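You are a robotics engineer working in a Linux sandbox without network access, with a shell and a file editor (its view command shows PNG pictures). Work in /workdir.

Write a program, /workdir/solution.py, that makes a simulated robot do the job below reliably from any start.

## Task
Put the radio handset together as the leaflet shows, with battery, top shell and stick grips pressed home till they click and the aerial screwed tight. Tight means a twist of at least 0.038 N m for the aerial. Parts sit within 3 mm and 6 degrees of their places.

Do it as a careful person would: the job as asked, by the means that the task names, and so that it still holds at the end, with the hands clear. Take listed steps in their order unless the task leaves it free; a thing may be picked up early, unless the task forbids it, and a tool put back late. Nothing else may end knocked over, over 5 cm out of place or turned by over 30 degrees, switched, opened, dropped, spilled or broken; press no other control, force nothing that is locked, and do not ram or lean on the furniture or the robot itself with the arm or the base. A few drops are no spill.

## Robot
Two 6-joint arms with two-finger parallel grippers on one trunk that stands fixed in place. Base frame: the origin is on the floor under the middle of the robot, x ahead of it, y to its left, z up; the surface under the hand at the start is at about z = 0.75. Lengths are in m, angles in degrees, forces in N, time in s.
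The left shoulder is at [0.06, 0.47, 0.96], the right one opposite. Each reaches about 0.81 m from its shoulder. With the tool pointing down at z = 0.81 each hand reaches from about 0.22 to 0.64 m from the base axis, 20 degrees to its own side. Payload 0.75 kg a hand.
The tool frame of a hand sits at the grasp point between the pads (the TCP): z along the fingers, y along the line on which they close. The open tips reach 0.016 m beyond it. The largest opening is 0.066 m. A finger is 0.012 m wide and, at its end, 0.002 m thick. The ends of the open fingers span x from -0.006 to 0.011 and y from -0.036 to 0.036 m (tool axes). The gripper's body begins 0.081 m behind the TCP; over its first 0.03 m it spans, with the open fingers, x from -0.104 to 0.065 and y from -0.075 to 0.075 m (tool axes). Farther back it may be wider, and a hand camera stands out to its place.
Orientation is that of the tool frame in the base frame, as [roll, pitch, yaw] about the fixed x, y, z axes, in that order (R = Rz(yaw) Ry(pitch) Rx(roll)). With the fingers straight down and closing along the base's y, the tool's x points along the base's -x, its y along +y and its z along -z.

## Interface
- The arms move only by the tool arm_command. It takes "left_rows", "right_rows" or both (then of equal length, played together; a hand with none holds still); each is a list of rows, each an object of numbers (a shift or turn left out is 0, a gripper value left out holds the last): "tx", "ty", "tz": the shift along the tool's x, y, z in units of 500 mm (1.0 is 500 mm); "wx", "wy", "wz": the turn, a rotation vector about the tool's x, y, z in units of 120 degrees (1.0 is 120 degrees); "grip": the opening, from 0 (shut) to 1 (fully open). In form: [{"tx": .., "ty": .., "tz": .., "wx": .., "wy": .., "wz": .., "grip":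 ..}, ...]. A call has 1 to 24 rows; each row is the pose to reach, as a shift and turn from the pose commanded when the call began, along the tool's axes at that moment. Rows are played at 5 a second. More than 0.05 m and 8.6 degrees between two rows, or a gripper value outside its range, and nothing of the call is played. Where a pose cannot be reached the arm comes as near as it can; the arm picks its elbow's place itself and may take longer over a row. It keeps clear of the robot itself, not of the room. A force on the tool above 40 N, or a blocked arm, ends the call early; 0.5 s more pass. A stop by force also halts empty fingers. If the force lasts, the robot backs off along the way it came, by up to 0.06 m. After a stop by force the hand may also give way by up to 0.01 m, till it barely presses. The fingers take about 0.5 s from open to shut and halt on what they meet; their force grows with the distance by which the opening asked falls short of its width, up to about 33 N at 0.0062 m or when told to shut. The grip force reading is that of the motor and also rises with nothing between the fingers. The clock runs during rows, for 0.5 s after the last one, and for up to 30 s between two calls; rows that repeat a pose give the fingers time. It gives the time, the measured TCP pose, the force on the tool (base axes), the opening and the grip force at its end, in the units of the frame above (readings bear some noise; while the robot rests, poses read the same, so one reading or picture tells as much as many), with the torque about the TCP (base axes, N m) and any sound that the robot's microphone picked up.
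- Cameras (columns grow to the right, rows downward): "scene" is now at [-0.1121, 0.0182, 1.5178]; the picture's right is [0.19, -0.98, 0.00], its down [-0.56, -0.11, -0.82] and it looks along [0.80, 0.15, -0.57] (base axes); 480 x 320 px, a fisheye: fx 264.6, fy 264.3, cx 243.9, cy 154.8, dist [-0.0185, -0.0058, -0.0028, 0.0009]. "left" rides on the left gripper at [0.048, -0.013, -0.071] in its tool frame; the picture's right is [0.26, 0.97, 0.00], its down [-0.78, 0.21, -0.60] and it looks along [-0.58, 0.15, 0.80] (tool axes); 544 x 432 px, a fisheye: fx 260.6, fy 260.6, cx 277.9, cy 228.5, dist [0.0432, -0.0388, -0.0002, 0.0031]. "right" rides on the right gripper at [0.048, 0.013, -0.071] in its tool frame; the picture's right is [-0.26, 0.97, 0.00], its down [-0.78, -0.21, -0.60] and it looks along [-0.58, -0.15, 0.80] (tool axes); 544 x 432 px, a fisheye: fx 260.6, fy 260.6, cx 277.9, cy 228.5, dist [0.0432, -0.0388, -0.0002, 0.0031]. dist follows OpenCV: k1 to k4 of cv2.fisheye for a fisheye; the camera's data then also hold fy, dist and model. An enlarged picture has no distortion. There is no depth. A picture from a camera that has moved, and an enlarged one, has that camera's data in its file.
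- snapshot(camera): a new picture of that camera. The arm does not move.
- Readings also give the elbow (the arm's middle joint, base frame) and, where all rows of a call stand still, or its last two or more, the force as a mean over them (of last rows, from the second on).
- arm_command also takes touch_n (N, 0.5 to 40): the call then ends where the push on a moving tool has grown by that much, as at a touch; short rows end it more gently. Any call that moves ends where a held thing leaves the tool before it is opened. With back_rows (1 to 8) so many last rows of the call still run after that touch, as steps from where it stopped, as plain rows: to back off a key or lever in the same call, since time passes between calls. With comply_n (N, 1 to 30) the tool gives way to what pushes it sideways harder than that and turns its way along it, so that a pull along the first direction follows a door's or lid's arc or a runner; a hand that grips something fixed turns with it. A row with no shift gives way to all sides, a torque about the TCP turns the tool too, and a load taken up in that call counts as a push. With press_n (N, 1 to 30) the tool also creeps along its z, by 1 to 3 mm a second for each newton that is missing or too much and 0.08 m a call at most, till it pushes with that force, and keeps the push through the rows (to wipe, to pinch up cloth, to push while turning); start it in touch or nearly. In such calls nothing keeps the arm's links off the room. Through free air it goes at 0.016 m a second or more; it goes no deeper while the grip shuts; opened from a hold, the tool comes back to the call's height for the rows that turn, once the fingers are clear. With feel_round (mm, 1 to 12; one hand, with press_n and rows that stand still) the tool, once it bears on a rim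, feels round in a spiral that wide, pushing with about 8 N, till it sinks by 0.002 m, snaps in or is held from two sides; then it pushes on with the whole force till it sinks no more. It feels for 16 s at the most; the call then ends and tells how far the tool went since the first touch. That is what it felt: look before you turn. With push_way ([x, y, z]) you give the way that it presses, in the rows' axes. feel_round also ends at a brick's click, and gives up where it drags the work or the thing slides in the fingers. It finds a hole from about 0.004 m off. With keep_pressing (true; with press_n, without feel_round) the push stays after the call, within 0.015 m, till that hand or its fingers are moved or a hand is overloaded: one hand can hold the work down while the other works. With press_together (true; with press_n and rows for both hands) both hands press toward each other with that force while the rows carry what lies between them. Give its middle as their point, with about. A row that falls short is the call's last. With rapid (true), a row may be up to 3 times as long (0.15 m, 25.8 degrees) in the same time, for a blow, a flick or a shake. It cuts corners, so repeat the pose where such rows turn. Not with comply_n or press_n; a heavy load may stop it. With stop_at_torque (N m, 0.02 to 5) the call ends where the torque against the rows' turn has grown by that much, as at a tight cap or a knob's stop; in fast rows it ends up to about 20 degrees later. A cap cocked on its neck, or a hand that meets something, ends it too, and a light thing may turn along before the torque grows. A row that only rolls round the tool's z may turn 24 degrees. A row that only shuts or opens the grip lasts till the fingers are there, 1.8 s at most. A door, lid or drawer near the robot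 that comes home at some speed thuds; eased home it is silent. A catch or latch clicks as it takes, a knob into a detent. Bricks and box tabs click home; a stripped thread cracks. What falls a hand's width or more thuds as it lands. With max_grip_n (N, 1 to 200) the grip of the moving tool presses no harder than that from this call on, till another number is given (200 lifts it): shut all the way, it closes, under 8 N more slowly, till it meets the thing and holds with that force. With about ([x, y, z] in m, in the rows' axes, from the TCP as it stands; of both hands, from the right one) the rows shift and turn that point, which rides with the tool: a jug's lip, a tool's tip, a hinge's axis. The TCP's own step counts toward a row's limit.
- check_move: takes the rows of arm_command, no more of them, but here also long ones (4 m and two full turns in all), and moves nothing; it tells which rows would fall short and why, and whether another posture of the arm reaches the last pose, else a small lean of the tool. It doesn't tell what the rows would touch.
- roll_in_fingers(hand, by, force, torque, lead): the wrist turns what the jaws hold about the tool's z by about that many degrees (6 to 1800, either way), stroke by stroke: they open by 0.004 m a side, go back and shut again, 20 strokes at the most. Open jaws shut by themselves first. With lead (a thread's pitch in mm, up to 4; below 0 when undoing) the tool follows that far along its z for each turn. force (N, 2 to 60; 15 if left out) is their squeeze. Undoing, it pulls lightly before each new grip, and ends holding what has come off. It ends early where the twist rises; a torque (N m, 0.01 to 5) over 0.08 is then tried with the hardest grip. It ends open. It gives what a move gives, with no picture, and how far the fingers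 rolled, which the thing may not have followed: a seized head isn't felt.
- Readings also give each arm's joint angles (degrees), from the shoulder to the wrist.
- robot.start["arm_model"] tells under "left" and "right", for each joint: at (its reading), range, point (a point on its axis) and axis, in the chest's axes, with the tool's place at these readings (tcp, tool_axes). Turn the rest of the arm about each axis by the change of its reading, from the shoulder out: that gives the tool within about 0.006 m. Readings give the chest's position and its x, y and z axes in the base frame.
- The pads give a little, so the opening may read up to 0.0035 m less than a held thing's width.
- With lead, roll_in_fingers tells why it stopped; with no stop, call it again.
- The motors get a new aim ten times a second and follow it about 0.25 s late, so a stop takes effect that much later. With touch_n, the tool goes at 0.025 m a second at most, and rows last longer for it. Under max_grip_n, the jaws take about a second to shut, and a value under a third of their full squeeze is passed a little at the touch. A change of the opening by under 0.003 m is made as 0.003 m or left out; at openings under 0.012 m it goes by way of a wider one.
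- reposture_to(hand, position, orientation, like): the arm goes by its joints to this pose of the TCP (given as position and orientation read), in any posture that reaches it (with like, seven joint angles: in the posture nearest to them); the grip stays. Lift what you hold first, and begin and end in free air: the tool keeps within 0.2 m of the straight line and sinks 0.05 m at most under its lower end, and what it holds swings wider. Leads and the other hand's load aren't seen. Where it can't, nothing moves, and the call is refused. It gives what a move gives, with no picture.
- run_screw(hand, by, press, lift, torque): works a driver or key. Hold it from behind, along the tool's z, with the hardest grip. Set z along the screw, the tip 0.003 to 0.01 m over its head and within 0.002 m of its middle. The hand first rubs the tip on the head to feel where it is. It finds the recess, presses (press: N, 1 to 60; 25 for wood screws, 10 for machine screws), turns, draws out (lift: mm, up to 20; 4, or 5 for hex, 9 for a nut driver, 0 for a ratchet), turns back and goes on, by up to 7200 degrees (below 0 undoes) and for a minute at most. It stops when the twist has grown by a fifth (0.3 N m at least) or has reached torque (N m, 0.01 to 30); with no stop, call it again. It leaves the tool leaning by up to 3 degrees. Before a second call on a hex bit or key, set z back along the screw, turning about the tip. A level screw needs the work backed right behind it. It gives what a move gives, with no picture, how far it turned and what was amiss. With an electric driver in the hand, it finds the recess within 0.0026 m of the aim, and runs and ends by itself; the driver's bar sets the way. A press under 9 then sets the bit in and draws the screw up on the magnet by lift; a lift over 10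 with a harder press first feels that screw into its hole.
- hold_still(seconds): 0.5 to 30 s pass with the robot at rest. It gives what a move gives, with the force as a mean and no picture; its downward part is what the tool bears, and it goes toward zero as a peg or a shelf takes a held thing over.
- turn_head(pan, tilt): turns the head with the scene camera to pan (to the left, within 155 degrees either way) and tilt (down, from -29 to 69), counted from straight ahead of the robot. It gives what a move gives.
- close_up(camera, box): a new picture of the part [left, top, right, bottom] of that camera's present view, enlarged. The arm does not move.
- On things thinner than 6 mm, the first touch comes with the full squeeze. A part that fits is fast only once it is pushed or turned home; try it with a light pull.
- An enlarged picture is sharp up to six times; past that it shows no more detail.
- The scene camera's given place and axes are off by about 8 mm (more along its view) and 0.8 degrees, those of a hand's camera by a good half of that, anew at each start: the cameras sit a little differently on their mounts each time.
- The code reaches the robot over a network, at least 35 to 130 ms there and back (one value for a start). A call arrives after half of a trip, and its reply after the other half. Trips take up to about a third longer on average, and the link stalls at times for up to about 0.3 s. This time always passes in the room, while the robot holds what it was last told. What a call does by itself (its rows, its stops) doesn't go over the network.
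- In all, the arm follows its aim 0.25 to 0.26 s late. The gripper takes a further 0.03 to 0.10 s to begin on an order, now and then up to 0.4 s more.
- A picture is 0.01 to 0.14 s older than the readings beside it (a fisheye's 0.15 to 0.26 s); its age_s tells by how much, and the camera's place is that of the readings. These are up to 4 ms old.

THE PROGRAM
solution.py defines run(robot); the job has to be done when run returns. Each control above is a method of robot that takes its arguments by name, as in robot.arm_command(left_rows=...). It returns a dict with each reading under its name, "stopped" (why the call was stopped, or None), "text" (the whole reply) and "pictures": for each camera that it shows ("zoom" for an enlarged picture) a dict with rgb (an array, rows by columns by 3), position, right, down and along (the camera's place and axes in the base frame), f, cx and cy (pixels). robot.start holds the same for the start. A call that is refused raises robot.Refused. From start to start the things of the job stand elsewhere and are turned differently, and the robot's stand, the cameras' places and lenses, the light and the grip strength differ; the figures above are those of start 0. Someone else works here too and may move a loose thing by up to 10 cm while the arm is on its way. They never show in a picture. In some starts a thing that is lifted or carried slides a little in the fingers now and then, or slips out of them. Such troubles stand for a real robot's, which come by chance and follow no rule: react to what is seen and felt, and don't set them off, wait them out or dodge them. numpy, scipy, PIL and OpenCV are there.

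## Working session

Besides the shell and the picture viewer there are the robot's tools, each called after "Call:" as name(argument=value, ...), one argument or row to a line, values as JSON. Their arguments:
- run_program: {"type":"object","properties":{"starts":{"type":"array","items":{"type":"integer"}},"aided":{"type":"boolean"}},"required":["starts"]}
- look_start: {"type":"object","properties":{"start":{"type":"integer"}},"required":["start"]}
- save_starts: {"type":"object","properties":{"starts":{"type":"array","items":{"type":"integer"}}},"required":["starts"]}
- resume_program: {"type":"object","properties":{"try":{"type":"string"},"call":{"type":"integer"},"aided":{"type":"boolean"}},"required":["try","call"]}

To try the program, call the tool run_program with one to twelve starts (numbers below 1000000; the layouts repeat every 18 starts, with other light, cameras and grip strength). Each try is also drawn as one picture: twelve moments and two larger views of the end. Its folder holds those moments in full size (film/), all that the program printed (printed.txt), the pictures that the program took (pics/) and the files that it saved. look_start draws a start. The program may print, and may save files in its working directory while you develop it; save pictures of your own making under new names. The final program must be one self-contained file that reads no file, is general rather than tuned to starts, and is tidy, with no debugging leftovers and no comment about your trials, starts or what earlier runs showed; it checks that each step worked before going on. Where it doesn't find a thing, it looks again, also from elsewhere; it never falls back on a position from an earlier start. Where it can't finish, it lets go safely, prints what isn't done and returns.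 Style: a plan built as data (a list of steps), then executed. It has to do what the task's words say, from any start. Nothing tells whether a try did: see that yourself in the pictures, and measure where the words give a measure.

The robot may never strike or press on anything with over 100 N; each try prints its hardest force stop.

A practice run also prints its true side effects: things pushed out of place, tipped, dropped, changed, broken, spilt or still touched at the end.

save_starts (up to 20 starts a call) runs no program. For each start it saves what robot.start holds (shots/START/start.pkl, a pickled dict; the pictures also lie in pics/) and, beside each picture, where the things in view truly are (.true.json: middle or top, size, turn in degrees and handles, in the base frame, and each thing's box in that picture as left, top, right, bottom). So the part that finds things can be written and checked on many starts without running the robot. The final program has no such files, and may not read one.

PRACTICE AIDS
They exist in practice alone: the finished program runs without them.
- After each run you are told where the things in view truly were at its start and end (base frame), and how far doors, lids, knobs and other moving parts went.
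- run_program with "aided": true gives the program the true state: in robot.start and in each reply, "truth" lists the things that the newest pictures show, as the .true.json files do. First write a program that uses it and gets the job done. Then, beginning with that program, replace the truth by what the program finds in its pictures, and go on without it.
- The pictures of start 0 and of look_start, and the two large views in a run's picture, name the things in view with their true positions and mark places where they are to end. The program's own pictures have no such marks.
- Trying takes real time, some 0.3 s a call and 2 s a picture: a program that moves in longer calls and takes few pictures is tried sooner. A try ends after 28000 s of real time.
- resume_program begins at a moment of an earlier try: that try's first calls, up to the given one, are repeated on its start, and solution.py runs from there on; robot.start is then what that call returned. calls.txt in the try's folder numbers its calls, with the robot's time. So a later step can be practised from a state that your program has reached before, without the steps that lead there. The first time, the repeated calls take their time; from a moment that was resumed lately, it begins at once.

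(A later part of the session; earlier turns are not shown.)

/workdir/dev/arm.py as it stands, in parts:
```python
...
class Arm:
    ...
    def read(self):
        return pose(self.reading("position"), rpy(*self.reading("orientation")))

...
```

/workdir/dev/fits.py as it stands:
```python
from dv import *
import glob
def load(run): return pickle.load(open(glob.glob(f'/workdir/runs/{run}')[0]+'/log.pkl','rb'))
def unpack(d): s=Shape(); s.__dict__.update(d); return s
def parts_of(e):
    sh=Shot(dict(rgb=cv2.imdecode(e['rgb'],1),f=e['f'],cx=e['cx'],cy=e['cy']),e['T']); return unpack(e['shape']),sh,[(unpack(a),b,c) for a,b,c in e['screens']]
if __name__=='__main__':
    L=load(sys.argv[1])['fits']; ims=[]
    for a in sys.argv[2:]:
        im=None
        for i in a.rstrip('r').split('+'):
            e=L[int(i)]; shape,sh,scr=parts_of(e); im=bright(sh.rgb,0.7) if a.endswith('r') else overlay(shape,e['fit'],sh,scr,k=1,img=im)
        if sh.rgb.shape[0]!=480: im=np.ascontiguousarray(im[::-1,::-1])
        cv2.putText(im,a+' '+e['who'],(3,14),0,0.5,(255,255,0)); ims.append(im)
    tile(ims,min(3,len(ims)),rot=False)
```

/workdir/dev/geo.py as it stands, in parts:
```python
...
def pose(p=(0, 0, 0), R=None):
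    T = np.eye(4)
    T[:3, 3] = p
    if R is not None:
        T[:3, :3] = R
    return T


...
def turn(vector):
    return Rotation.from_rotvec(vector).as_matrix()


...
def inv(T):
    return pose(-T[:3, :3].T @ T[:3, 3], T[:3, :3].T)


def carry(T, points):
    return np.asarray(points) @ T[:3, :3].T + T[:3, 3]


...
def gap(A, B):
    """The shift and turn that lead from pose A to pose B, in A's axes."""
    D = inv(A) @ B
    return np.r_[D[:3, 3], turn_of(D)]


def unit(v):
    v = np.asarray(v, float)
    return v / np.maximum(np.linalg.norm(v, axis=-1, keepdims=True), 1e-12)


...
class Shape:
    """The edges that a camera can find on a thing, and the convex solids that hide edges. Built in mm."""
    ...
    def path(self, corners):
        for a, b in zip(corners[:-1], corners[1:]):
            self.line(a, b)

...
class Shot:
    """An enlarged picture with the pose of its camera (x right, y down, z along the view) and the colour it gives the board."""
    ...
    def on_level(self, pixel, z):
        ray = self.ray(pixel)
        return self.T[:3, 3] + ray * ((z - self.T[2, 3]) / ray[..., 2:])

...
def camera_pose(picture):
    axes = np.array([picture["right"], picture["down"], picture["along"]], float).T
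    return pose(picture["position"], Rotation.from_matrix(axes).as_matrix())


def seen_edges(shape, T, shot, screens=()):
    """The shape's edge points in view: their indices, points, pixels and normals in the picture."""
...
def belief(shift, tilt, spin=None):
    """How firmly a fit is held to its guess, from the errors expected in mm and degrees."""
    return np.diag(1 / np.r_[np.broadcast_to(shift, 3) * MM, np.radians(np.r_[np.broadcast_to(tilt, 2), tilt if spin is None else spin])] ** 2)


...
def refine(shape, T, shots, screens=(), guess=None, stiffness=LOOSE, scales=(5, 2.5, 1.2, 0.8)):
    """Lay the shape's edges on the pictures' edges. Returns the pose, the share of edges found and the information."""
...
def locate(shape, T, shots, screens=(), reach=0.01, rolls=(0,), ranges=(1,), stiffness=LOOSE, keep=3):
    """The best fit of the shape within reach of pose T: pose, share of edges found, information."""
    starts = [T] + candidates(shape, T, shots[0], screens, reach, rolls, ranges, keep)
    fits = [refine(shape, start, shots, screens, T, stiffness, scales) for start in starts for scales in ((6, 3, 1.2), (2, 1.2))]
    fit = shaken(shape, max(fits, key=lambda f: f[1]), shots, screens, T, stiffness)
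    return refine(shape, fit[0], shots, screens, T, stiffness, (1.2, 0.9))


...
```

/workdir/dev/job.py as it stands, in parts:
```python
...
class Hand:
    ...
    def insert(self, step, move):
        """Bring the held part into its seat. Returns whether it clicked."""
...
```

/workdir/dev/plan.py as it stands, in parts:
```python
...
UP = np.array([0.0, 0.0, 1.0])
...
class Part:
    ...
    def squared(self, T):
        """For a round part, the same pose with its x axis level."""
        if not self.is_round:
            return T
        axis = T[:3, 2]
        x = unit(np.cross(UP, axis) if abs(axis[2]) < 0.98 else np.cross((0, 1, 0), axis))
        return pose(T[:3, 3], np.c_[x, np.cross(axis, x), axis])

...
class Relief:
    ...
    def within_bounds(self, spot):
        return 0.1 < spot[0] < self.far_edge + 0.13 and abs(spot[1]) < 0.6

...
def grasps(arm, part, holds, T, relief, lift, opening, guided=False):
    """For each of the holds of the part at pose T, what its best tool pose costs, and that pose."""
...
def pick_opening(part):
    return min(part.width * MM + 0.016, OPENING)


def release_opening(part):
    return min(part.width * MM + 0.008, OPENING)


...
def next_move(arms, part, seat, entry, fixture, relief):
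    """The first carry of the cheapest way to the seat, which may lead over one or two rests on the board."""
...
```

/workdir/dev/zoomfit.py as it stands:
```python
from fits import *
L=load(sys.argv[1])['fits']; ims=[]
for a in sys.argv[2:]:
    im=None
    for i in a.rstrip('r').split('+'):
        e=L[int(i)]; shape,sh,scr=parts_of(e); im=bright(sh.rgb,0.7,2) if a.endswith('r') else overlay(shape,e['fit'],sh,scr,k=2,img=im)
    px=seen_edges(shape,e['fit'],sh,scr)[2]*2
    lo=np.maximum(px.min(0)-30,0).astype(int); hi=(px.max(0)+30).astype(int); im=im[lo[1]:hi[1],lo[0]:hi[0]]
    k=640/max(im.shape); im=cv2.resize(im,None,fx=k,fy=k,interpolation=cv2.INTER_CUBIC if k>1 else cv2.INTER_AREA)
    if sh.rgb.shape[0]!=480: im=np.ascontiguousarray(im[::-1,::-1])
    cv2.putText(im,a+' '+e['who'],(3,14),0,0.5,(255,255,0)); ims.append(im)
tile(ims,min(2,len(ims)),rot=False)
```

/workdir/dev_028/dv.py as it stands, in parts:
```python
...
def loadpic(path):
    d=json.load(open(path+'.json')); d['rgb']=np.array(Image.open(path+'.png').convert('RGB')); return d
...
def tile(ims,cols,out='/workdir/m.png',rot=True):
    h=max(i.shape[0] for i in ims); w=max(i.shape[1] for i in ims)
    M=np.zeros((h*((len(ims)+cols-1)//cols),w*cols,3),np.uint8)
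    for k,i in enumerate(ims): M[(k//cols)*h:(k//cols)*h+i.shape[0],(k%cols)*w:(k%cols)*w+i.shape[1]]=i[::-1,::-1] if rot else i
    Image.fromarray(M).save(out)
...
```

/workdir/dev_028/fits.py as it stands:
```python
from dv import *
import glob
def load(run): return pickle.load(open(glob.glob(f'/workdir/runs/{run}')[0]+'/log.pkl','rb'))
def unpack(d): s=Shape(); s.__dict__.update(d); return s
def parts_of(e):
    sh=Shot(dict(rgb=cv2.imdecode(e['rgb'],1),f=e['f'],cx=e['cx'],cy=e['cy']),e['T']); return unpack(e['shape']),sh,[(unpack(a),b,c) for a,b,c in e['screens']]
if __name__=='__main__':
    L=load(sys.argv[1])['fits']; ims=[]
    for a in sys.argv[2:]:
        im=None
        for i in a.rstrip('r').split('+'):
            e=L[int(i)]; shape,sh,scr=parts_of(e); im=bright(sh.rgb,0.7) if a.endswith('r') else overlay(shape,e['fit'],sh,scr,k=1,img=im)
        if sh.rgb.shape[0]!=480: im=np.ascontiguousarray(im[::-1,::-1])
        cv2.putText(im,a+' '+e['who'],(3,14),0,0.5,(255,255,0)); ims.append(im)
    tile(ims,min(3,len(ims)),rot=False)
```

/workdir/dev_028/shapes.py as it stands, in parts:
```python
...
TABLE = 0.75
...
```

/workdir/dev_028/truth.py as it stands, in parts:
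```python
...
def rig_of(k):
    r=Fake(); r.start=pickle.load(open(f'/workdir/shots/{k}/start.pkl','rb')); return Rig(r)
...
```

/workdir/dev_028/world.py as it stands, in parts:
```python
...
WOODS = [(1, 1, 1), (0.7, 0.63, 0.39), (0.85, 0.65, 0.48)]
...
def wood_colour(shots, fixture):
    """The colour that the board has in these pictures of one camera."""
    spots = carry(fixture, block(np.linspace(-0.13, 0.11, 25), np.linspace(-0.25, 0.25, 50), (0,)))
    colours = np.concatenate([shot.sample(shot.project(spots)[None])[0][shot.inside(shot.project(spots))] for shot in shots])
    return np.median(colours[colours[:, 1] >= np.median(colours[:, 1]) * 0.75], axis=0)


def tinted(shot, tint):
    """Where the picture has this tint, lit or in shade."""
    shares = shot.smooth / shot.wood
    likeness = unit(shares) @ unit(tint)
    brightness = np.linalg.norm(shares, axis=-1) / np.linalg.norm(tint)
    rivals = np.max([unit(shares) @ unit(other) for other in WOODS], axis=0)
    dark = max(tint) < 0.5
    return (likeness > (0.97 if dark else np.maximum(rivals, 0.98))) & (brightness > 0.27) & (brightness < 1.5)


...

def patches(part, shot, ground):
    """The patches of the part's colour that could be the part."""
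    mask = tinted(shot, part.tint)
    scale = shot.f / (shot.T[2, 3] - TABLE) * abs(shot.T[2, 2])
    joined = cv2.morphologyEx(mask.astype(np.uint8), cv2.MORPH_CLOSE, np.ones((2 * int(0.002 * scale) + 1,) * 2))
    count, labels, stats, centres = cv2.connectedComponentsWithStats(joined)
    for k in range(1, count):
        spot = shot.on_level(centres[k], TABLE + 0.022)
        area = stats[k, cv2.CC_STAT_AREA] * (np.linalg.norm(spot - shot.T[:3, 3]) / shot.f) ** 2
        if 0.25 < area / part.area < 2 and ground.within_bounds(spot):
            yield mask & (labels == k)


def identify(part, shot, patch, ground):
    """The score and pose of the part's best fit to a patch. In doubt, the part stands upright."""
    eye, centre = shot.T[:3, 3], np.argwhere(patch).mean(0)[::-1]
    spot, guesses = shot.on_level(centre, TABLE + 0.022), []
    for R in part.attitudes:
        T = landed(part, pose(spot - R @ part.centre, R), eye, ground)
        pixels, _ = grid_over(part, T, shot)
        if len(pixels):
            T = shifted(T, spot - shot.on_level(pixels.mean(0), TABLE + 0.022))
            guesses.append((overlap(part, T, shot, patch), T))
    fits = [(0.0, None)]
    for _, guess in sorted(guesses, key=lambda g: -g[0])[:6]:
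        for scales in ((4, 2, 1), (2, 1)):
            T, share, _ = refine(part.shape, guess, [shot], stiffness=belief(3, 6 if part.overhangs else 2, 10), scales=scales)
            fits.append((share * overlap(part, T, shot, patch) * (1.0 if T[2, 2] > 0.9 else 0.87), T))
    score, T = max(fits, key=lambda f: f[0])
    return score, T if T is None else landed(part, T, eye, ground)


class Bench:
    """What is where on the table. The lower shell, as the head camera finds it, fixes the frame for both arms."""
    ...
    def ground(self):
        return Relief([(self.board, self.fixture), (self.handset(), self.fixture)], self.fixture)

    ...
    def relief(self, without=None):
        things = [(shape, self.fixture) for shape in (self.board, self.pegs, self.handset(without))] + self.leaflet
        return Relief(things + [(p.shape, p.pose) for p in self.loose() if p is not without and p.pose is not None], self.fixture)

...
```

```bash
cd /workdir; F='     J|  n \[|fit [0-9]+ (check|calib|find_)|lower|push (9|16|20|24|8)|  d \[|grip 0.0|^ *[0-9.]+  find .*0\.\]\)\)$'; sed -n '/===== lay lamp/,/===== screw/p' runs/029_start21/log.txt | grep -v -E "$F" | cut -c1-125 | sed 's/in hand//; s/ find \[/ [/' | head -70; echo; sed -n '/===== lay lamp/,/===== click first/p' runs/029_start29/log.txt | grep -v -E "$F" | cut -c1-125 | sed 's/in hand//; s/ find \[/ [/' | head -70
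```

```text
 169.7 ===== lay lamp button cpu 45
 177.5  find lamp button False
 177.5  find second stick grip False
 177.5  find lamp button False
 177.5  >> scan left
 187.8  MOVE left True 0.0 lean 0 0
 192.7   fit 39 sight 0.52 [-0.1  1.2  0.  -0.1 -0.1  6.2]
 195.8   fit 40 sight 0.64 [-0.2  0.4  1.   0.   0.  -4.7]
 205.7   watch 41 0.71 0.60 [-2.1 -1.7 25.6 -1.  -0.2 29. ]  [ 3.3  0.  26.1]
 209.3   watch 43 0.71 0.62 [-0.3 -0.8 14.4 -0.3 -0.2 29.1]  [ 3.1  0.1 26.3]
 212.6   watch 45 0.70 0.65 [-0.1  0.3  9.5  0.3  0.1 29.1]  [ 3.2  0.  26.2]
 226.9   watch 47 0.66 0.66 [ 0.   0.1  0.8  0.2  0.2 28.8]  [ 3.2  0.1 26.4]
 230.9   watch 49 0.61 0.71 [ 0.  -0.1  0.8  0.5  0.6 28.8]  [ 3.2  0.  26.3]
 236.3   CHECK 0.1 1.5 0.6 handset 0.74
 236.3 ===== click top shell cpu 61
 243.4  find second stick grip False
 243.4  >> calibrate right
 278.1  MOVE right False 5.3 lean 12 5
 289.1   fit 58 sight 0.96 [ 0.2 -0.2  0.2  0.6  0.3 -0.1]
 291.7   fit 59 sight 0.92 [ 0.8 -1.1  0.1 -0.1 -0.5 -0.1]
 299.6  >> set_down right
 323.2  find second stick grip False
 323.2  MOVE left True 0.2 lean 0 0
 331.0   fit 61 sight 0.96 [-1.6 -0.2 -0.8 -0.3 -0.1 -0. ]
 333.6   fit 62 sight 0.96 [-0.6  0.5 -0.1  0.   0.1 -0. ]
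 348.4   watch 63 0.93 0.74 [-45.    0.5  38.9   0.4   0.4   0.3]  [-2.   0.1 21.5]
 353.3   watch 65 0.90 0.50 [-1.4 -0.5 27.6  0.4  0.1 -0.4]  [-2.   0.1 21.5]
 356.7   watch 67 0.89 0.38 [ 0.6 -2.2 18.3 -0.3 -0.2  0. ]  [-2.   0.1 21.5]
 359.8   watch 69 0.90 0.49 [-0.9  1.2 14.   0.1  0.1 -0. ]  [-2.   0.  21.5]
 373.0   watch 71 0.88 0.58 [ 0.3  0.   2.1 -0.3 -0.7 -0.1]  [-2.   0.1 21.5]
 379.7   TEXT arm_command heard: snap
 379.7     push 28 True [-0.2  0.3 -2.2] F [ 4.8 -6.2 21.3]
 380.7   watch 73 0.89 0.72 [-0.1  0.   0.4  0.1 -0.5 -0.1]  [-2.   0.1 21.5]
 385.8   CHECK 0.2 0.3 0.9 handset 0.73
 385.8 ===== click first stick grip cpu 89
 396.0  find second stick grip False
 396.0  MOVE right True 1.8 lean 25 25
 404.9   fit 77 sight 0.71 [-0.8 -0.3  0.7 -0.  -0.   0. ]
 408.1   fit 78 sight 0.65 [ 0.7  0.7 -0.4  0.1 -0.   1.9]
 421.4   watch 79 0.88 0.77 [  1.3  -2.5  27.   -0.5   0.1 149.1]  [ 8.5 -0.2 25.3]
 425.4   watch 81 0.86 0.76 [ -0.3   1.   15.2   0.4  -0.4 149.4]  [ 8.6 -0.1 25.2]
 429.4   watch 83 0.85 0.74 [  0.9  -0.8   8.9  -0.8   0.5 149.4]  [ 8.6 -0.2 25.2]
 439.8   watch 85 0.87 0.79 [  0.5   0.5   1.8  -0.3   1.5 149.4]  [ 8.8 -0.2 25.1]
 446.9   TEXT arm_command heard: snap
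 446.9     push 28 True [-2.4 -2.7 -3.2] F [-2.5 -3.7 16.7]
 448.4   watch 87 0.82 0.73 [ -0.3  -0.3   2.   -1.7  -3.  149.5]  [ 7.1 -0.2 25.2]
 454.3   CHECK 0.2 -0.1 0.4 handset 0.79
 454.3 ===== click second stick grip cpu 105
 463.5  find second stick grip False
 463.5  find second stick grip False
 463.5  >> scan left
 472.1  find second stick grip False
 472.1  >> scan left
 485.6  MOVE right True 0.6 lean 15 15
 492.1   fit 91 sight 0.83 [ 1.1 -2.  -0.2  0.  -0.1  3.3]
 495.2   fit 92 sight 0.87 [-1.3 -1.5  0.7 -0.  -0.1 -3.9]
 506.8   watch 93 0.87 0.78 [  1.9  -3.6  25.7   0.3   0.5 149.6]  [ 5.7 -0.2 27. ]
 511.1   watch 95 0.84 0.76 [  0.2   0.8  16.3  -0.7  -0.2 149.6]  [ 5.7 -0.2 27. ]
 515.1   watch 97 0.78 0.78 [ -1.7   0.7  12.    0.2   0.2 149.6]  [ 5.7 -0.2 27.1]
 530.4   watch 99 0.78 0.77 [  0.3   0.6   0.7   0.3   1.1 149.3]  [ 5.8 -0.2 27.1]
 535.1   TEXT arm_command heard: snap
 536.1   watch 101 0.86 0.79 [ -0.1  -0.1  -0.5   0.3   0.2 149.3]  [ 5.4 -0.2 27.1]
 542.2   CHECK 0.1 -0.2 0.2 handset 0.79
 542.2 ===== lay aerial cpu 124
 551.6  MOVE right True 0.3 lean 10 10
 557.6   fit 105 sight 0.87 [-0.9  1.3  1.  -0.1 -0.1 -5.5]
 561.4   fit 106 sight 0.87 [ 0.3  0.2 -0.   0.  -0.1  0.3]
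 564.4   fit 107 sight 0.82 [-0.4 -0.5 -0.3  0.1 -0.   6.6]
 578.5   watch 108 0.77 0.70 [  1.2   0.3  19.4   0.7   0.8 149.2]  [ 5.5 -0.2 48.1]
 583.0   watch 110 0.80 0.71 [  1.6  -1.2  11.   -0.1   0.5 149.4]  [ 5.3 -0.3 48.6]

 172.4 ===== lay lamp button cpu 43
 181.9  >> calibrate right
 217.3  MOVE right True 4.1 lean 35 35
 226.6   fit 44 sight 0.73 [-2.2 -2.7  1.3 -0.  -0.1  2.7]
 229.8   fit 45 sight 0.76 [-0.2 -0.1 -0.8 -0.  -0.1 -7.8]
 245.8   watch 46 0.70 0.72 [  2.2   1.5  25.7   0.   -0.3 148.9]  [ 8.6 -0.1 24.9]
 250.2   watch 48 0.67 0.69 [  0.7  -0.2  13.   -0.5  -0.5 149.1]  [ 8.  -0.3 25.8]
 253.8   watch 50 0.69 0.69 [  1.4   0.1  12.   -0.3  -0.1 149. ]  [ 7.7 -0.3 26.2]
 268.6   watch 52 0.62 0.63 [  1.3   1.4   3.3  -1.5  -3.9 149. ]  [ 6.9 -0.4 26.8]
 272.8   watch 54 0.64 0.69 [  1.3   1.8   3.8  -1.7  -4.3 149.2]  [ 6.7 -0.3 26.9]
 276.7   watch 56 0.67 0.69 [  2.2   2.1   9.4  -2.3  -5.5 148.9]  [ 6.8 -0.4 26.7]
 276.7   FAILURE the lamp button is held too awkwardly @ tool_for insert bring
 280.7  >> put_aside right
 280.7  >> set_down right
 303.2  MOVE left True 0.1 lean 5 5
 310.6   fit 59 sight 0.60 [-1.1  1.8  2.3  0.   0.  -0. ]
 313.8   fit 60 sight 0.59 [-0.3  0.7  0.   0.1  0.  -4.1]
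 324.2   watch 61 0.57 0.54 [-0.4 -2.6 23.2  0.5  0.4 43.8]  [ 3.1  0.2 26.3]
 327.8   watch 68 0.56 0.56 [ 2.8 -1.9 15.7  2.5  2.2 43.8]  [ 3.8 -0.1 27.2]
 333.8   watch 75 0.53 0.54 [ 1.1  0.4  9.6 -1.1 -0.9 43.8]  [ 3.7 -0.2 27.1]
 348.7   watch 82 0.54 0.51 [ 2.  -0.3  6.3 -1.6 -2.3 43.7]  [ 2.4  0.4 28. ]
 354.3   watch 89 0.53 0.52 [ 0.5 -0.4  8.2  0.  -1.2 44.1]  [ 2.2  0.5 28.4]
 363.1   watch 96 0.44 0.58 [-0.5  0.7  3.5 -1.5 -2.4 43.9]  [ 3.   0.2 25.5]
 369.0   watch 103 0.48 0.53 [ 0.   0.2  0.   1.7  0.3 43.9]  [ 2.9  0.2 28.5]
 376.7   CHECK 0.4 1.0 0.1 handset 0.53
 376.7 ===== click top shell cpu 97
 383.7  MOVE right False 6.9 lean 15 15
 389.5   fit 107 sight 0.98 [-0.2  1.9 -1.8  0.1 -0.3  0. ]
 392.0   fit 108 sight 0.93 [ 0.1 -0.2 -0.  -0.   0.2  0. ]
 398.4  >> set_down right
 425.0  MOVE left True 0.1 lean 0 0
 432.2   fit 110 sight 0.96 [-0.   1.4  0.2  0.4 -0.4  0. ]
 434.6   fit 111 sight 0.95 [-0.2  0.3 -0.   0.   0.1  0. ]
 446.1   watch 112 0.90 0.59 [46.9 -2.4 42.7  1.1  1.5 -0.5]  [ 8.2  0.  21.2]
 451.8   watch 114 0.91 0.46 [ 3.2 -0.7 29.7  0.7  1.1  0.2]  [ 8.1  0.1 21.3]
 455.6   watch 116 0.92 0.59 [ 2.6 -1.7 16.3 -0.6 -0.3  0.1]  [ 8.1  0.1 21.3]
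 458.9   watch 118 0.92 0.49 [ 0.3  0.2 15.2 -0.2  0.1  0.2]  [ 8.1  0.1 21.3]
 472.1   watch 120 0.86 0.68 [ 0.5 -0.7  1.5 -0.  -0.2  0.2]  [ 8.1  0.1 21.3]
 478.7   TEXT arm_command heard: snap
 478.7     push 28 True [-0.4  0.6 -1.1] F [-4.   4.3 21.1]
 479.7   watch 122 0.85 0.66 [ 0.2 -0.4  0.4  0.1  0.1  0.4]  [ 8.2  0.1 21.2]
 485.6   CHECK 0.3 0.4 1.2 handset 0.57
 485.6 ===== click first stick grip cpu 111
```

```bash
cd /workdir/dev; sed -i 's/k=640\/max(im.shape)/k=SZ\/max(im.shape)/; s/^L=load/import os; SZ=int(os.environ.get("SZ",640)); COLS=int(os.environ.get("COLS",2))\nL=load/; s/min(2,len(ims))/min(COLS,len(ims))/' zoomfit.py; python3 - <<'E'
from fits import *
L=load('029_start29')['fits']
print([(i,e['who'][:4],round(e['share'],2)) for i,e in enumerate(L) if 44<=i<107 and e['who']!='<listcomp>'])
E
SZ=380 COLS=4 python3 zoomfit.py 029_start29 46 46r 52 52r 75 75r 96 96r
```

```text
[(44, 'sigh', np.float64(0.73)), (45, 'sigh', np.float64(0.76)), (46, 'rega', np.float64(0.7)), (47, 'find', np.float64(0.72)), (48, 'rega', np.float64(0.67)), (49, 'find', np.float64(0.69)), (50, 'rega', np.float64(0.69)), (51, 'find', np.float64(0.69)), (52, 'rega', np.float64(0.62)), (53, 'find', np.float64(0.63)), (54, 'rega', np.float64(0.64)), (55, 'find', np.float64(0.69)), (56, 'rega', np.float64(0.67)), (57, 'find', np.float64(0.69)), (58, 'rega', np.float64(0.58)), (59, 'sigh', np.float64(0.6)), (60, 'sigh', np.float64(0.59)), (61, 'rega', np.float64(0.57)), (62, 'find', np.float64(0.54)), (63, 'rega', np.float64(0.54)), (64, 'rega', np.float64(0.57)), (65, 'rega', np.float64(0.52)), (66, 'rega', np.float64(0.57)), (67, 'rega', np.float64(0.52)), (68, 'rega', np.float64(0.56)), (69, 'find', np.float64(0.56)), (70, 'rega', np.float64(0.53)), (71, 'rega', np.float64(0.53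)), (72, 'rega', np.float64(0.51)), (73, 'rega', np.float64(0.53)), (74, 'rega', np.float64(0.5)), (75, 'rega', np.float64(0.53)), (76, 'find', np.float64(0.54)), (77, 'rega', np.float64(0.54)), (78, 'rega', np.float64(0.55)), (79, 'rega', np.float64(0.55)), (80, 'rega', np.float64(0.55)), (81, 'rega', np.float64(0.46)), (82, 'rega', np.float64(0.54)), (83, 'find', np.float64(0.51)), (84, 'rega', np.float64(0.54)), (85, 'rega', np.float64(0.54)), (86, 'rega', np.float64(0.54)), (87, 'rega', np.float64(0.54)), (88, 'rega', np.float64(0.46)), (89, 'rega', np.float64(0.53)), (90, 'find', np.float64(0.52)), (91, 'rega', np.float64(0.47)), (92, 'rega', np.float64(0.51)), (93, 'rega', np.float64(0.51)), (94, 'rega', np.float64(0.51)), (95, 'rega', np.float64(0.37)), (96, 'rega', np.float64(0.44)), (97, 'find', np.float64(0.58)), (98, 'rega', np.float64(0.45)), (99, 'rega', np.float64(0.47)), (100, 'rega', np.float64(0.46)), (101, 'rega', np.float64(0.43)), (102, 'rega', np.float64(0.39)), (103, 'rega', np.float64(0.48)), (104, 'find', np.float64(0.53)), (105, 'find', np.float64(0.53)), (106, 'chec', np.float64(0.56))]
```

View /workdir/m.png

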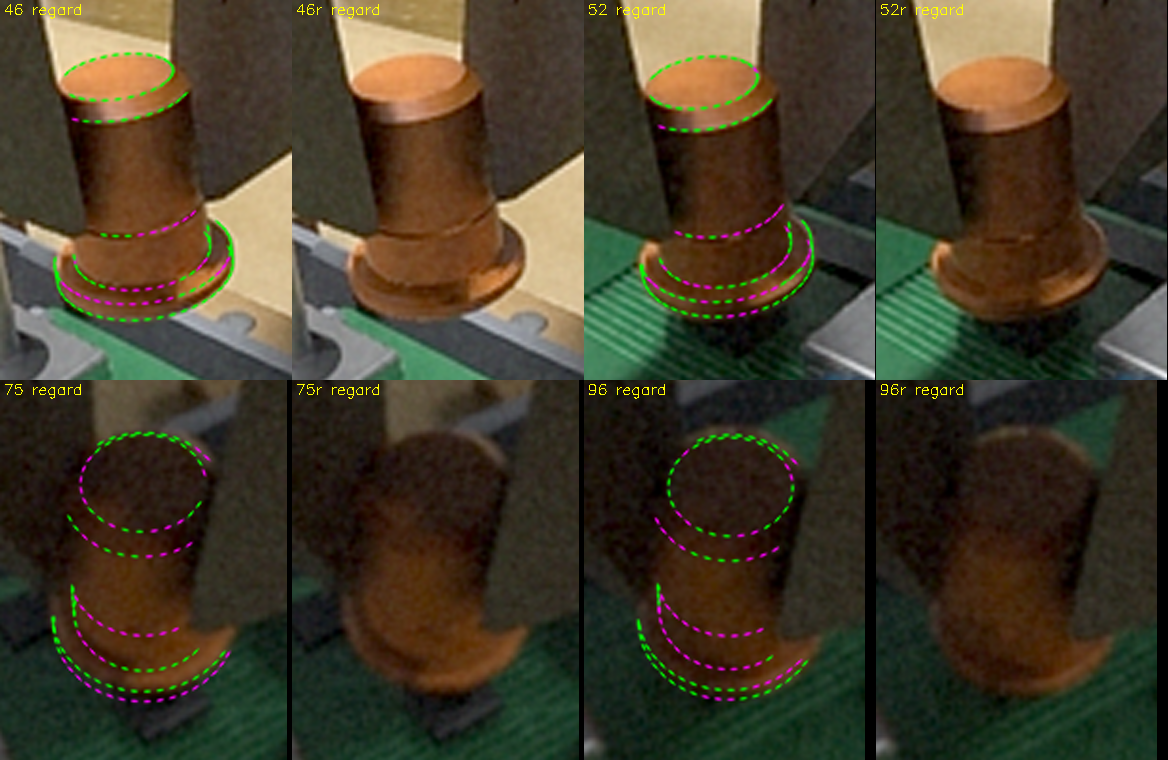

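```bash
cd /workdir/dev; cat > t25.py <<'E'
from fits import *
from world import *
import time
np.set_printoptions(precision=1,suppress=True)
def noblocks(shape,T=None):
    s=Shape(); s.__dict__.update(shape.__dict__)
    keep=~((np.abs(shape.points[:,0])>0.0275)|(np.abs(shape.points[:,1])>0.0805))
    s.points,s.tangents=shape.points[keep],shape.tangents[keep]; return s
for run in sys.argv[1:]:
    L=load(run)['fits']; F=[e['guess'] for e in L if e['who']=='calibrate'][0]; out=[]
    for i,e in enumerate(L):
        if e['who']!='find_handset': continue
        shape,sh,scr=parts_of(e); g=e['guess']
        n=len(seen_edges(shape,g,sh,scr)[0])
        if n<100: continue
        P=carry(inv(g),sh.on_level(sh.centre,g[2,3]+0.02)); P=np.r_[0,np.clip(P[1],-0.07,0.05),0.025]
        up=pose(carry(g,P)-F[:3,:3]@P,F[:3,:3])
        a=locate(shape,up,[sh],scr,0.004,stiffness=belief(5,0.03,0.5))
        b=refine(shape,a[0],[sh],scr,up,belief(5,0.7),(2.5,1.2,0.9))
        c=refine(noblocks(shape),b[0],[sh],scr,b[0],belief((1,1,0.05),0.03,0.3),(2,1.2,0.9))
        c0=refine(noblocks(shape),b[0],[sh],scr,b[0],belief(0.001,0.001),(0.9,))
        d=lambda A,B:(carry(B,P)-carry(A,P))*1e3
        out.append(np.r_[e['share'],b[1],np.degrees(gap(F,e['fit'])[3:5]),np.degrees(gap(F,b[0])[3:5]),d(e['fit'],b[0]),d(b[0],c[0])[:2],c[1]-c0[1]])
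        o=out[-1]
        if abs(o[0]-o[1])>0.025 or np.abs(o[6:9]).max()>0.8 or np.abs(o[9:11]).max()>0.35: print(run[-2:],i,n,'old %.2f new %.2f'%(o[0],o[1]),o[2:4],o[4:6],'move',o[6:9],'shell',o[9:11],'%.2f'%o[11])
    out=np.array(out); print(run,len(out),'mean share',out[:,:2].mean(0).round(3).tolist(),'tilt rms',np.sqrt((out[:,2:6]**2).mean(0)).round(2).tolist(),'shell rms',np.sqrt((out[:,9:11]**2).mean(0)).round(2).tolist())
E
(python3 t25.py 029_start18 029_start21 > /tmp/a.txt &  python3 t25.py 029_start29 029_start19 > /tmp/b.txt; wait); cat /tmp/a.txt /tmp/b.txt | cut -c1-130
```

```text
18 101 870 old 0.60 new 0.58 [ 0.5 -1.8] [ 0.3 -0.1] move [-0.5  0.  -0.2] shell [0.5 0.1] 0.07
18 103 869 old 0.59 new 0.60 [ 1.  -3.3] [0.3 0.2] move [-0.4  0.1 -0.8] shell [0.6 0.1] 0.05
18 105 859 old 0.55 new 0.60 [ 1.6 -5.5] [ 0.4 -0.1] move [-0.2  0.  -1. ] shell [0.7 0.1] 0.05
18 107 681 old 0.54 new 0.62 [ 1.6 -7. ] [ 0.3 -0.1] move [ 0.5  0.3 -1.9] shell [0.  0.1] 0.00
18 115 756 old 0.60 new 0.60 [0.3 0.2] [0.2 0.2] move [-0. -0.  0.] shell [0.7 0. ] 0.06
18 117 722 old 0.60 new 0.60 [0.3 0.3] [0.2 0.3] move [-0. -0.  0.] shell [0.6 0. ] 0.05
029_start18 46 mean share [0.686, 0.689] tilt rms [0.45, 1.47, 0.26, 0.37] shell rms [0.2, 0.07]
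029_start21 44 mean share [0.716, 0.716] tilt rms [0.28, 0.32, 0.26, 0.29] shell rms [0.05, 0.04]
029_start29 58 mean share [0.643, 0.643] tilt rms [0.42, 0.44, 0.39, 0.38] shell rms [0.07, 0.06]
029_start19 52 mean share [0.67, 0.67] tilt rms [0.51, 0.38, 0.46, 0.35] shell rms [0.04, 0.06]
```

```bash
cd /workdir; sed -n '3,11p' runs/029_start21/log.txt | cut -c1-120; ls runs/029_start21/pics | head -40 | tr '\n' ' '; python3 - <<'E'
import sys; sys.path.insert(0,'/workdir/dev')
from dv import *
import glob
fs=sorted(glob.glob('/workdir/runs/029_start21/pics/*zoom.png'))
ims=[np.array(Image.open(f).convert('RGB')) for f in fs[3:5]]
print([i.shape for i in ims]); tile([cv2.resize(i,None,fx=1.5,fy=1.5,interpolation=cv2.INTER_CUBIC) for i in ims],2,rot=False)
E
```

```text
  10.0   fit 0 find_fixture 0.81 [ 2.3  0.6 -1.  -0.3  0.3  1. ]
  10.0   fit 1 find_fixture 0.68 [-0.2 -0.9 -0.9 -0.6 -0.3 -0.4]
  10.0 ===== click battery cpu 5
  10.0  find battery (array([95.6, 60.8,  0.6]), array([-0. ,  0. , 77.2]))
  10.0  find circuit board (array([ 35.7, 170.5,   6.8]), array([ 0. , -0. ,  0.6]))
  10.0  find lamp button False
  10.0  find top shell (array([  47.3, -292.5,   -3.8]), array([  -6.3,    3.6, -147.9]))
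  10.0  find first stick grip (array([  94.4, -187.2,    0.4]), array([0., 0., 0.]))
  10.0  find second stick grip False
000_left.json 000_left.png 000_right.json 000_right.png 000_scene.json 000_scene.png 005_scene.json 005_scene.png 006_zoom.json 006_zoom.png 007_zoom.json 007_zoom.png 008_zoom.json 008_zoom.png 009_zoom.json 009_zoom.png 011_zoom.json 011_zoom.png 012_zoom.json 012_zoom.png 013_zoom.json 013_zoom.png 014_zoom.json 014_zoom.png 016_zoom.json 016_zoom.png 017_zoom.json 017_zoom.png 018_zoom.json 018_zoom.png 019_zoom.json 019_zoom.png 023_zoom.json 023_zoom.png 024_zoom.json 024_zoom.png 027_zoom.json 027_zoom.png 031_zoom.json 031_zoom.png [(480, 480, 3), (480, 480, 3)]
```

View /workdir/m.png

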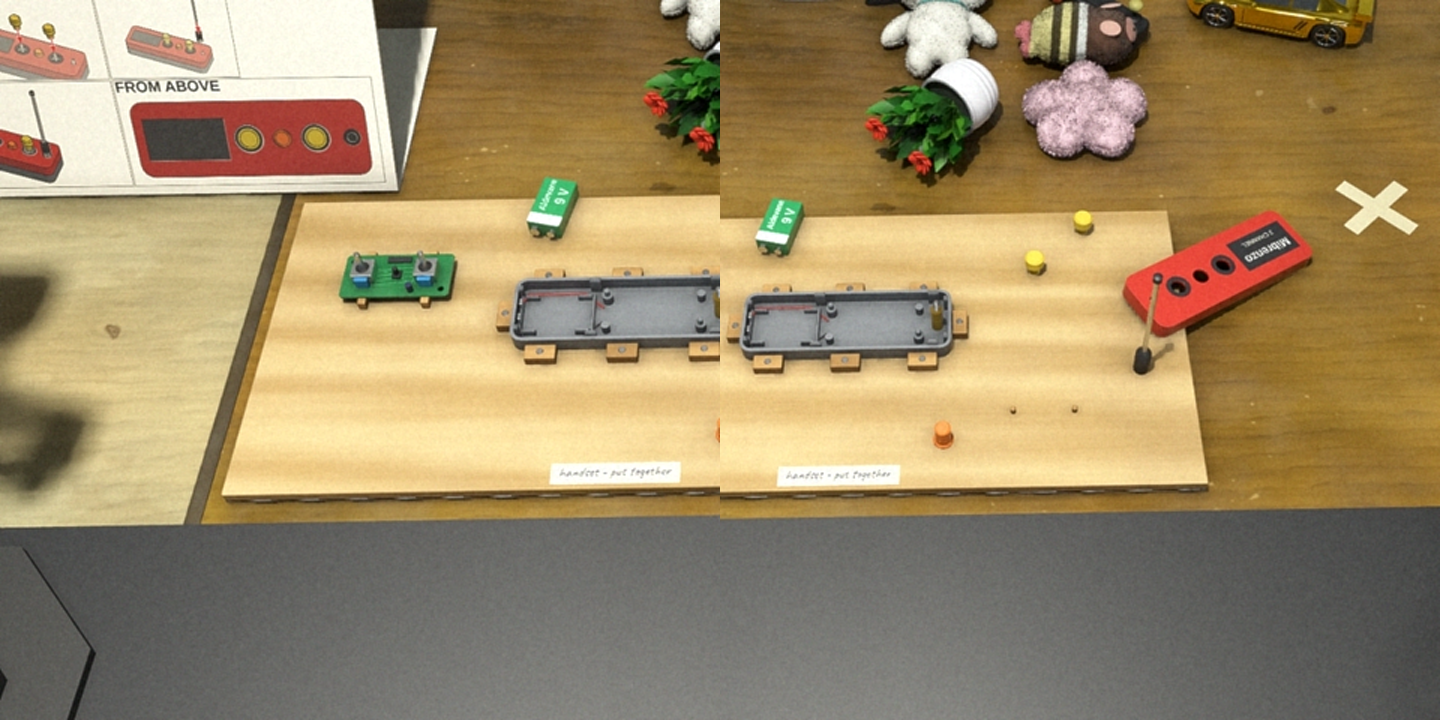

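```bash
cd /workdir/dev; cat > hs.py <<'E'
from fits import *
from world import *
import glob
def head_setup(run):
    L=load(run)['fits']; e=[e for e in L if e['who']=='find_fixture'][-1]; T=e['fit']; eye=e['T'][:3,3]
    upright=pose(eye,turn(np.cross(T[:3,2],UP)))@pose(-eye); corr=pose((0.764-(upright@T)[2,3])*UP)@upright
    b=Bench(None); b.fixture=corr@T; b.correction=corr
    fs=sorted(glob.glob(f'/workdir/runs/{run}/pics/*zoom.png')); pics=[loadpic(f[:-4]) for f in fs[:16]]
    mk=lambda p,w=None:Shot(p,corr@camera_pose(p),w)
    b.wood=wood_colour([mk(pics[0])],b.fixture)
    return b,[mk(p,b.wood) for p in pics],mk
if __name__=='__main__':
    b,shots,mk=head_setup(sys.argv[1]); print(b.wood); g=b.ground(); ims=[]
    for name in ('lamp button','first stick grip'):
        p=b.parts[name]
        for k in range(4,14):
            sh=shots[k]; ps=list(patches(p,sh,g))
            if ps: print(name,k,[(int(m.sum()),round(identify(p,sh,m,g)[0],2)) for m in ps])
        im=shots[4].rgb.copy(); m=tinted(shots[4],p.tint); im[m]=(0,0,255); ims.append(cv2.resize(im[120:320,100:300],None,fx=3,fy=3,interpolation=cv2.INTER_NEAREST))
    print((shots[4].smooth[288,148]/b.wood),(shots[4].smooth[173,210]/b.wood),(shots[4].smooth[146,242]/b.wood))
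    tile(ims,2,rot=False)
E
python3 hs.py 029_start21
```

```text
[235.1154 202.4622 139.4593]
lamp button 4 [(68, np.float64(0.17)), (87, np.float64(0.11)), (66, np.float64(0.25))]
lamp button 5 [(186, np.float64(0.07))]
lamp button 7 [(467, np.float64(0.35))]
lamp button 8 [(198, np.float64(0.07))]
lamp button 9 [(658, np.float64(0.1))]
lamp button 10 [(686, np.float64(0.09)), (976, np.float64(0.03))]
lamp button 11 [(1955, np.float64(0.03)), (665, np.float64(0.09))]
lamp button 12 [(415, np.float64(0.33))]
lamp button 13 [(215, np.float64(0.26))]
first stick grip 4 [(72, np.float64(0.34))]
first stick grip 6 [(280, np.float64(0.21)), (278, np.float64(0.22))]
first stick grip 9 [(586, np.float64(0.55))]
first stick grip 10 [(628, np.float64(0.55)), (413, np.float64(0.35))]
first stick grip 11 [(611, np.float64(0.55)), (380, np.float64(0.32))]
first stick grip 12 [(120, np.float64(0.15))]
first stick grip 13 [(58, np.float64(0.14))]
[1.0672 0.8365 0.6365] [1.0842 1.2075 0.7151] [1.0844 1.1865 0.6581]
```

View /workdir/m.png

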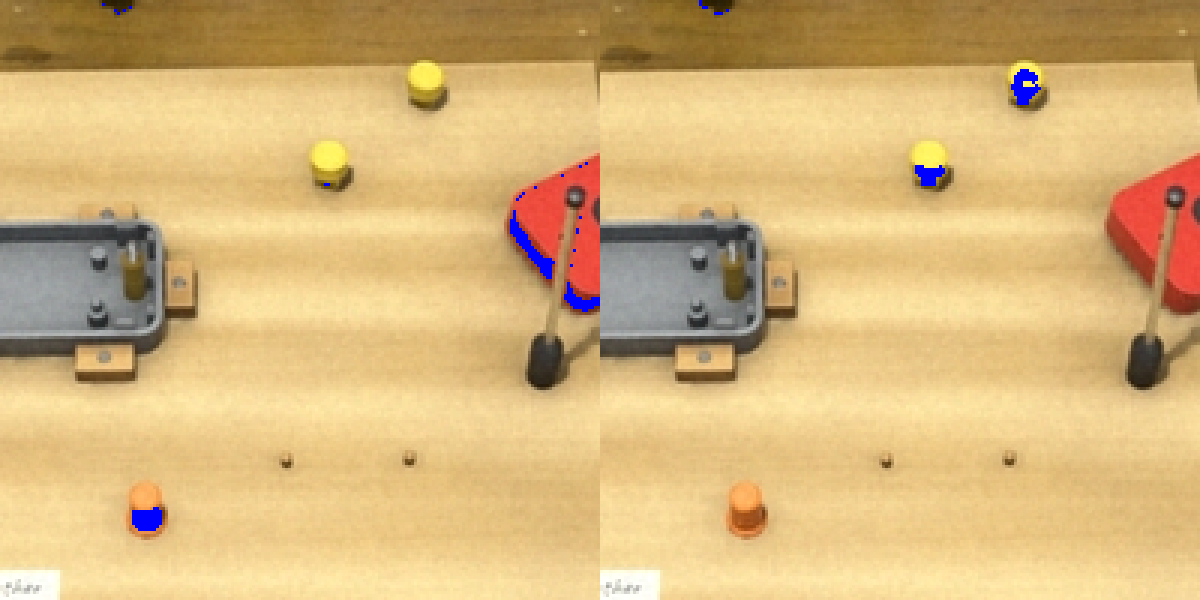

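```bash
cd /workdir/dev; python3 - <<'E'
def sub(f,a,b):
    s=open(f).read(); assert s.count(a)==1,(f,a,s.count(a)); open(f,'w').write(s.replace(a,b))
sub('world.py','''def tinted(shot, tint):
    """Where the picture has this tint, lit or in shade."""
    shares = shot.smooth / shot.wood
    likeness = unit(shares) @ unit(tint)
    brightness = np.linalg.norm(shares, axis=-1) / np.linalg.norm(tint)
    rivals = np.max([unit(shares) @ unit(other) for other in WOODS], axis=0)
    dark = max(tint) < 0.5
    return (likeness > (0.97 if dark else np.maximum(rivals, 0.98))) & (brightness > 0.27) & (brightness < 1.5)
''','''def tinted(shot, tint, glare=1.15):
    """Where the picture has this tint, lit or in shade. What is more than glare times as bright as a wood is not that wood."""
    shares = shot.smooth / shot.wood
    hue, brightness = unit(shares), np.linalg.norm(shares, axis=-1)
    rivals = np.max([hue @ unit(wood) * (brightness < glare * np.linalg.norm(wood)) for wood in WOODS], axis=0)
    least, brightness = 0.97 if max(tint) < 0.5 else np.maximum(rivals, 0.98), brightness / np.linalg.norm(tint)
    return (hue @ unit(tint) > least) & (brightness > 0.27) & (brightness < 1.5)
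''')
s=open('world.py').read()
a=s.index('def patches('); b=s.index('def identify(')
s=s[:a]+'''def patches(part, shot, ground):
    """The patches of the part's colour that could be the part."""
    scale = shot.f / (shot.T[2, 3] - TABLE) * abs(shot.T[2, 2])
    taken = np.zeros(shot.rgb.shape[:2], bool)
    for glare in (1.15, np.inf):
        mask = tinted(shot, part.tint, glare) & ~taken
        joined = cv2.morphologyEx(mask.astype(np.uint8), cv2.MORPH_CLOSE, np.ones((2 * int(0.002 * scale) + 1,) * 2))
        count, labels, stats, centres = cv2.connectedComponentsWithStats(joined)
        for k in range(1, count):
            spot = shot.on_level(centres[k], TABLE + 0.022)
            area = stats[k, cv2.CC_STAT_AREA] * (np.linalg.norm(spot - shot.T[:3, 3]) / shot.f) ** 2
            if 0.25 < area / part.area < 2 and ground.within_bounds(spot):
                taken |= labels == k
                yield mask & (labels == k)


'''+s[b:]
open('world.py','w').write(s)
E
python3 hs.py 029_start21; cat t17.py; cat > t26.py <<'E'
from hs import *
from truth import rig_of
import time
b,shots,mk=head_setup('029_start19'); rig=rig_of(19); L=load('029_start19')['fits']; p=b.parts['lamp button']
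b.seat(b.parts['battery'],pose((0,0.0485,0.0032))); b.seat(b.parts['circuit board'],pose((0,-0.021,0.0108)))
seat=b.fixture@pose((0,-0.021,0.0149))
for i in (49,52,55,63,66,74,82):
    p.pose=p.squared(L[i]['guess']); rel=b.relief(p); t=time.time()
    m=next_move(rig.arms,p,seat,0.0062,b.fixture,rel)
    d=lambda T:(np.round((inv(b.fixture)@T)[:3,3]*1e3).tolist(),np.round(Rotation.from_matrix(T[:3,:3]).as_euler('xyz',degrees=True)).tolist())
    st=np.concatenate([grasps(a,p,p.holds,p.pose,rel,0.04,pick_opening(p))[0] for a in rig.arms]); en=np.concatenate([grasps(a,p,p.holds,seat,rel,0.031,release_opening(p),True)[0] for a in rig.arms])
    print(i,d(p.pose),'->',d(m.goal),m.last,'%.1f direct %.1f'%(m.cost,(st+1.5*en).min()),'%.1fs'%(time.time()-t))
print(np.round(st[:72],1),np.round(en[:72],1))
E
python3 t26.py
```

```text
[235.1154 202.4622 139.4593]
lamp button 4 [(68, np.float64(0.17)), (87, np.float64(0.11)), (81, np.float64(0.3))]
lamp button 5 [(186, np.float64(0.07))]
lamp button 7 [(610, np.float64(0.46))]
lamp button 8 [(198, np.float64(0.07))]
lamp button 9 [(658, np.float64(0.1))]
lamp button 10 [(686, np.float64(0.09)), (976, np.float64(0.03))]
lamp button 11 [(1955, np.float64(0.03)), (665, np.float64(0.09))]
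lamp button 12 [(424, np.float64(0.34))]
lamp button 13 [(242, np.float64(0.29))]
first stick grip 4 [(135, np.float64(0.57)), (130, np.float64(0.59))]
first stick grip 6 [(323, np.float64(0.25)), (315, np.float64(0.25))]
first stick grip 9 [(739, np.float64(0.63))]
first stick grip 10 [(791, np.float64(0.62)), (799, np.float64(0.67))]
first stick grip 11 [(757, np.float64(0.62)), (762, np.float64(0.65))]
first stick grip 12 [(156, np.float64(0.19))]
first stick grip 13 [(88, np.float64(0.28))]
[1.0672 0.8365 0.6365] [1.0842 1.2075 0.7151] [1.0844 1.1865 0.6581]
from truth import *
import time
def desc(m):
    f=lambda T:'%3.0f° yaw%4.0f e%3.0f'%(np.degrees(np.arccos(-T[2,2])),np.degrees(np.arctan2(-T[1,0],-T[0,0])),np.degrees(m.arm.joints_for(T)[2]-m.arm.linkage.bend))
    return f'{m.arm.side[0]} c{m.cost:4.1f} [{f(m.pick)}]->[{f(m.place)}]'+('' if m.last else ' RELAY %s t%.0f'%(((m.goal[:2,3]-F[:2,3])*1e3).round(),np.degrees(np.arccos(m.goal[2,2]))))
for k in (map(int,sys.argv[1:]) if sys.argv[1:] else range(18)):
    rig=rig_of(k); parts=loose_parts(); F,leaf=poses_from(things_of(k),parts)
    if leaf is None: leaf=pose(F[:3,3]+[0.24,0.375,-0.014])
    fixed=[(board_shape(),F),(pegs_shape(),F),(lower_shell_shape(),F),(leaflet_shape(),leaf)]
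    print('--',k,F[:2,3])
    for n,p in parts.items():
        seat=F@pose(np.array(SEATS[n][0])*MM); out=[]; t=time.time()
        relief=Relief(fixed+[(o.shape,o.pose) for o in parts.values() if o is not p],F)
        for _ in range(4):
            m=next_move(rig.arms,p,seat,SEATS[n][1]*MM,F,relief)
            if m is None: out.append('NONE'); break
            out.append(desc(m)); p.pose=m.goal
            if m.last: break
        p.pose=seat; print('  %-8s'%n[:8],' | '.join(out),'%.1fs'%(time.time()-t))
49 ([127.0, 82.0, -6.0], [96.0, 0.0, 102.0]) -> ([-69.0, 192.0, 8.0], [96.0, -0.0, 150.0]) False 13.0 direct inf 7.2s
52 ([-72.0, 195.0, 6.0], [96.0, 0.0, 150.0]) -> ([-69.0, 192.0, 8.0], [96.0, -0.0, 150.0]) False 13.0 direct inf 7.0s
55 ([-96.0, 194.0, 7.0], [96.0, 0.0, 150.0]) -> ([-69.0, 192.0, 8.0], [96.0, -0.0, 150.0]) False 12.7 direct inf 7.2s
63 ([-96.0, 193.0, 7.0], [96.0, 0.0, 150.0]) -> ([-69.0, 192.0, 8.0], [96.0, -0.0, 150.0]) False 12.7 direct inf 6.9s
66 ([-96.0, 193.0, 7.0], [96.0, 0.0, 150.0]) -> ([-94.0, 192.0, 8.0], [96.0, -0.0, 150.0]) False 12.7 direct inf 7.1s
74 ([-97.0, 193.0, 6.0], [96.0, 0.0, 150.0]) -> ([-69.0, 192.0, 8.0], [96.0, -0.0, 150.0]) False 12.9 direct inf 7.0s
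82 ([-97.0, 193.0, 7.0], [96.0, 0.0, 150.0]) -> ([-0.0, -21.0, 15.0], [0.0, 0.0, -0.0]) True 7.9 direct 7.9 7.9s
[inf inf inf inf inf inf inf inf inf inf inf 1.8 1.3 0.9 0.5 0.2 0.1 0.1 0.3 0.5 0.8 1.1 1.4 1.8 2.3 2.8 4.  inf inf inf inf inf inf inf inf inf inf inf inf inf inf inf
 inf inf inf inf inf inf inf 2.1 1.6 1.2 0.9 0.6 0.3 0.1 0.1 0.2 0.4 0.7 1.1 1.6 2.1 4.1 inf inf inf inf inf inf inf inf] [inf inf inf inf inf inf inf inf inf inf inf inf inf inf inf inf inf inf inf inf inf inf inf inf inf 3.4 2.8 2.3 1.8 1.4 1.  0.7 0.4 0.3 0.1 0.1 0.8 0.2 0.2 0.3 0.5 0.7
 1.  1.4 1.8 2.3 inf inf inf inf inf inf inf inf inf inf inf inf inf inf inf inf inf inf inf inf inf inf inf inf inf inf]
```

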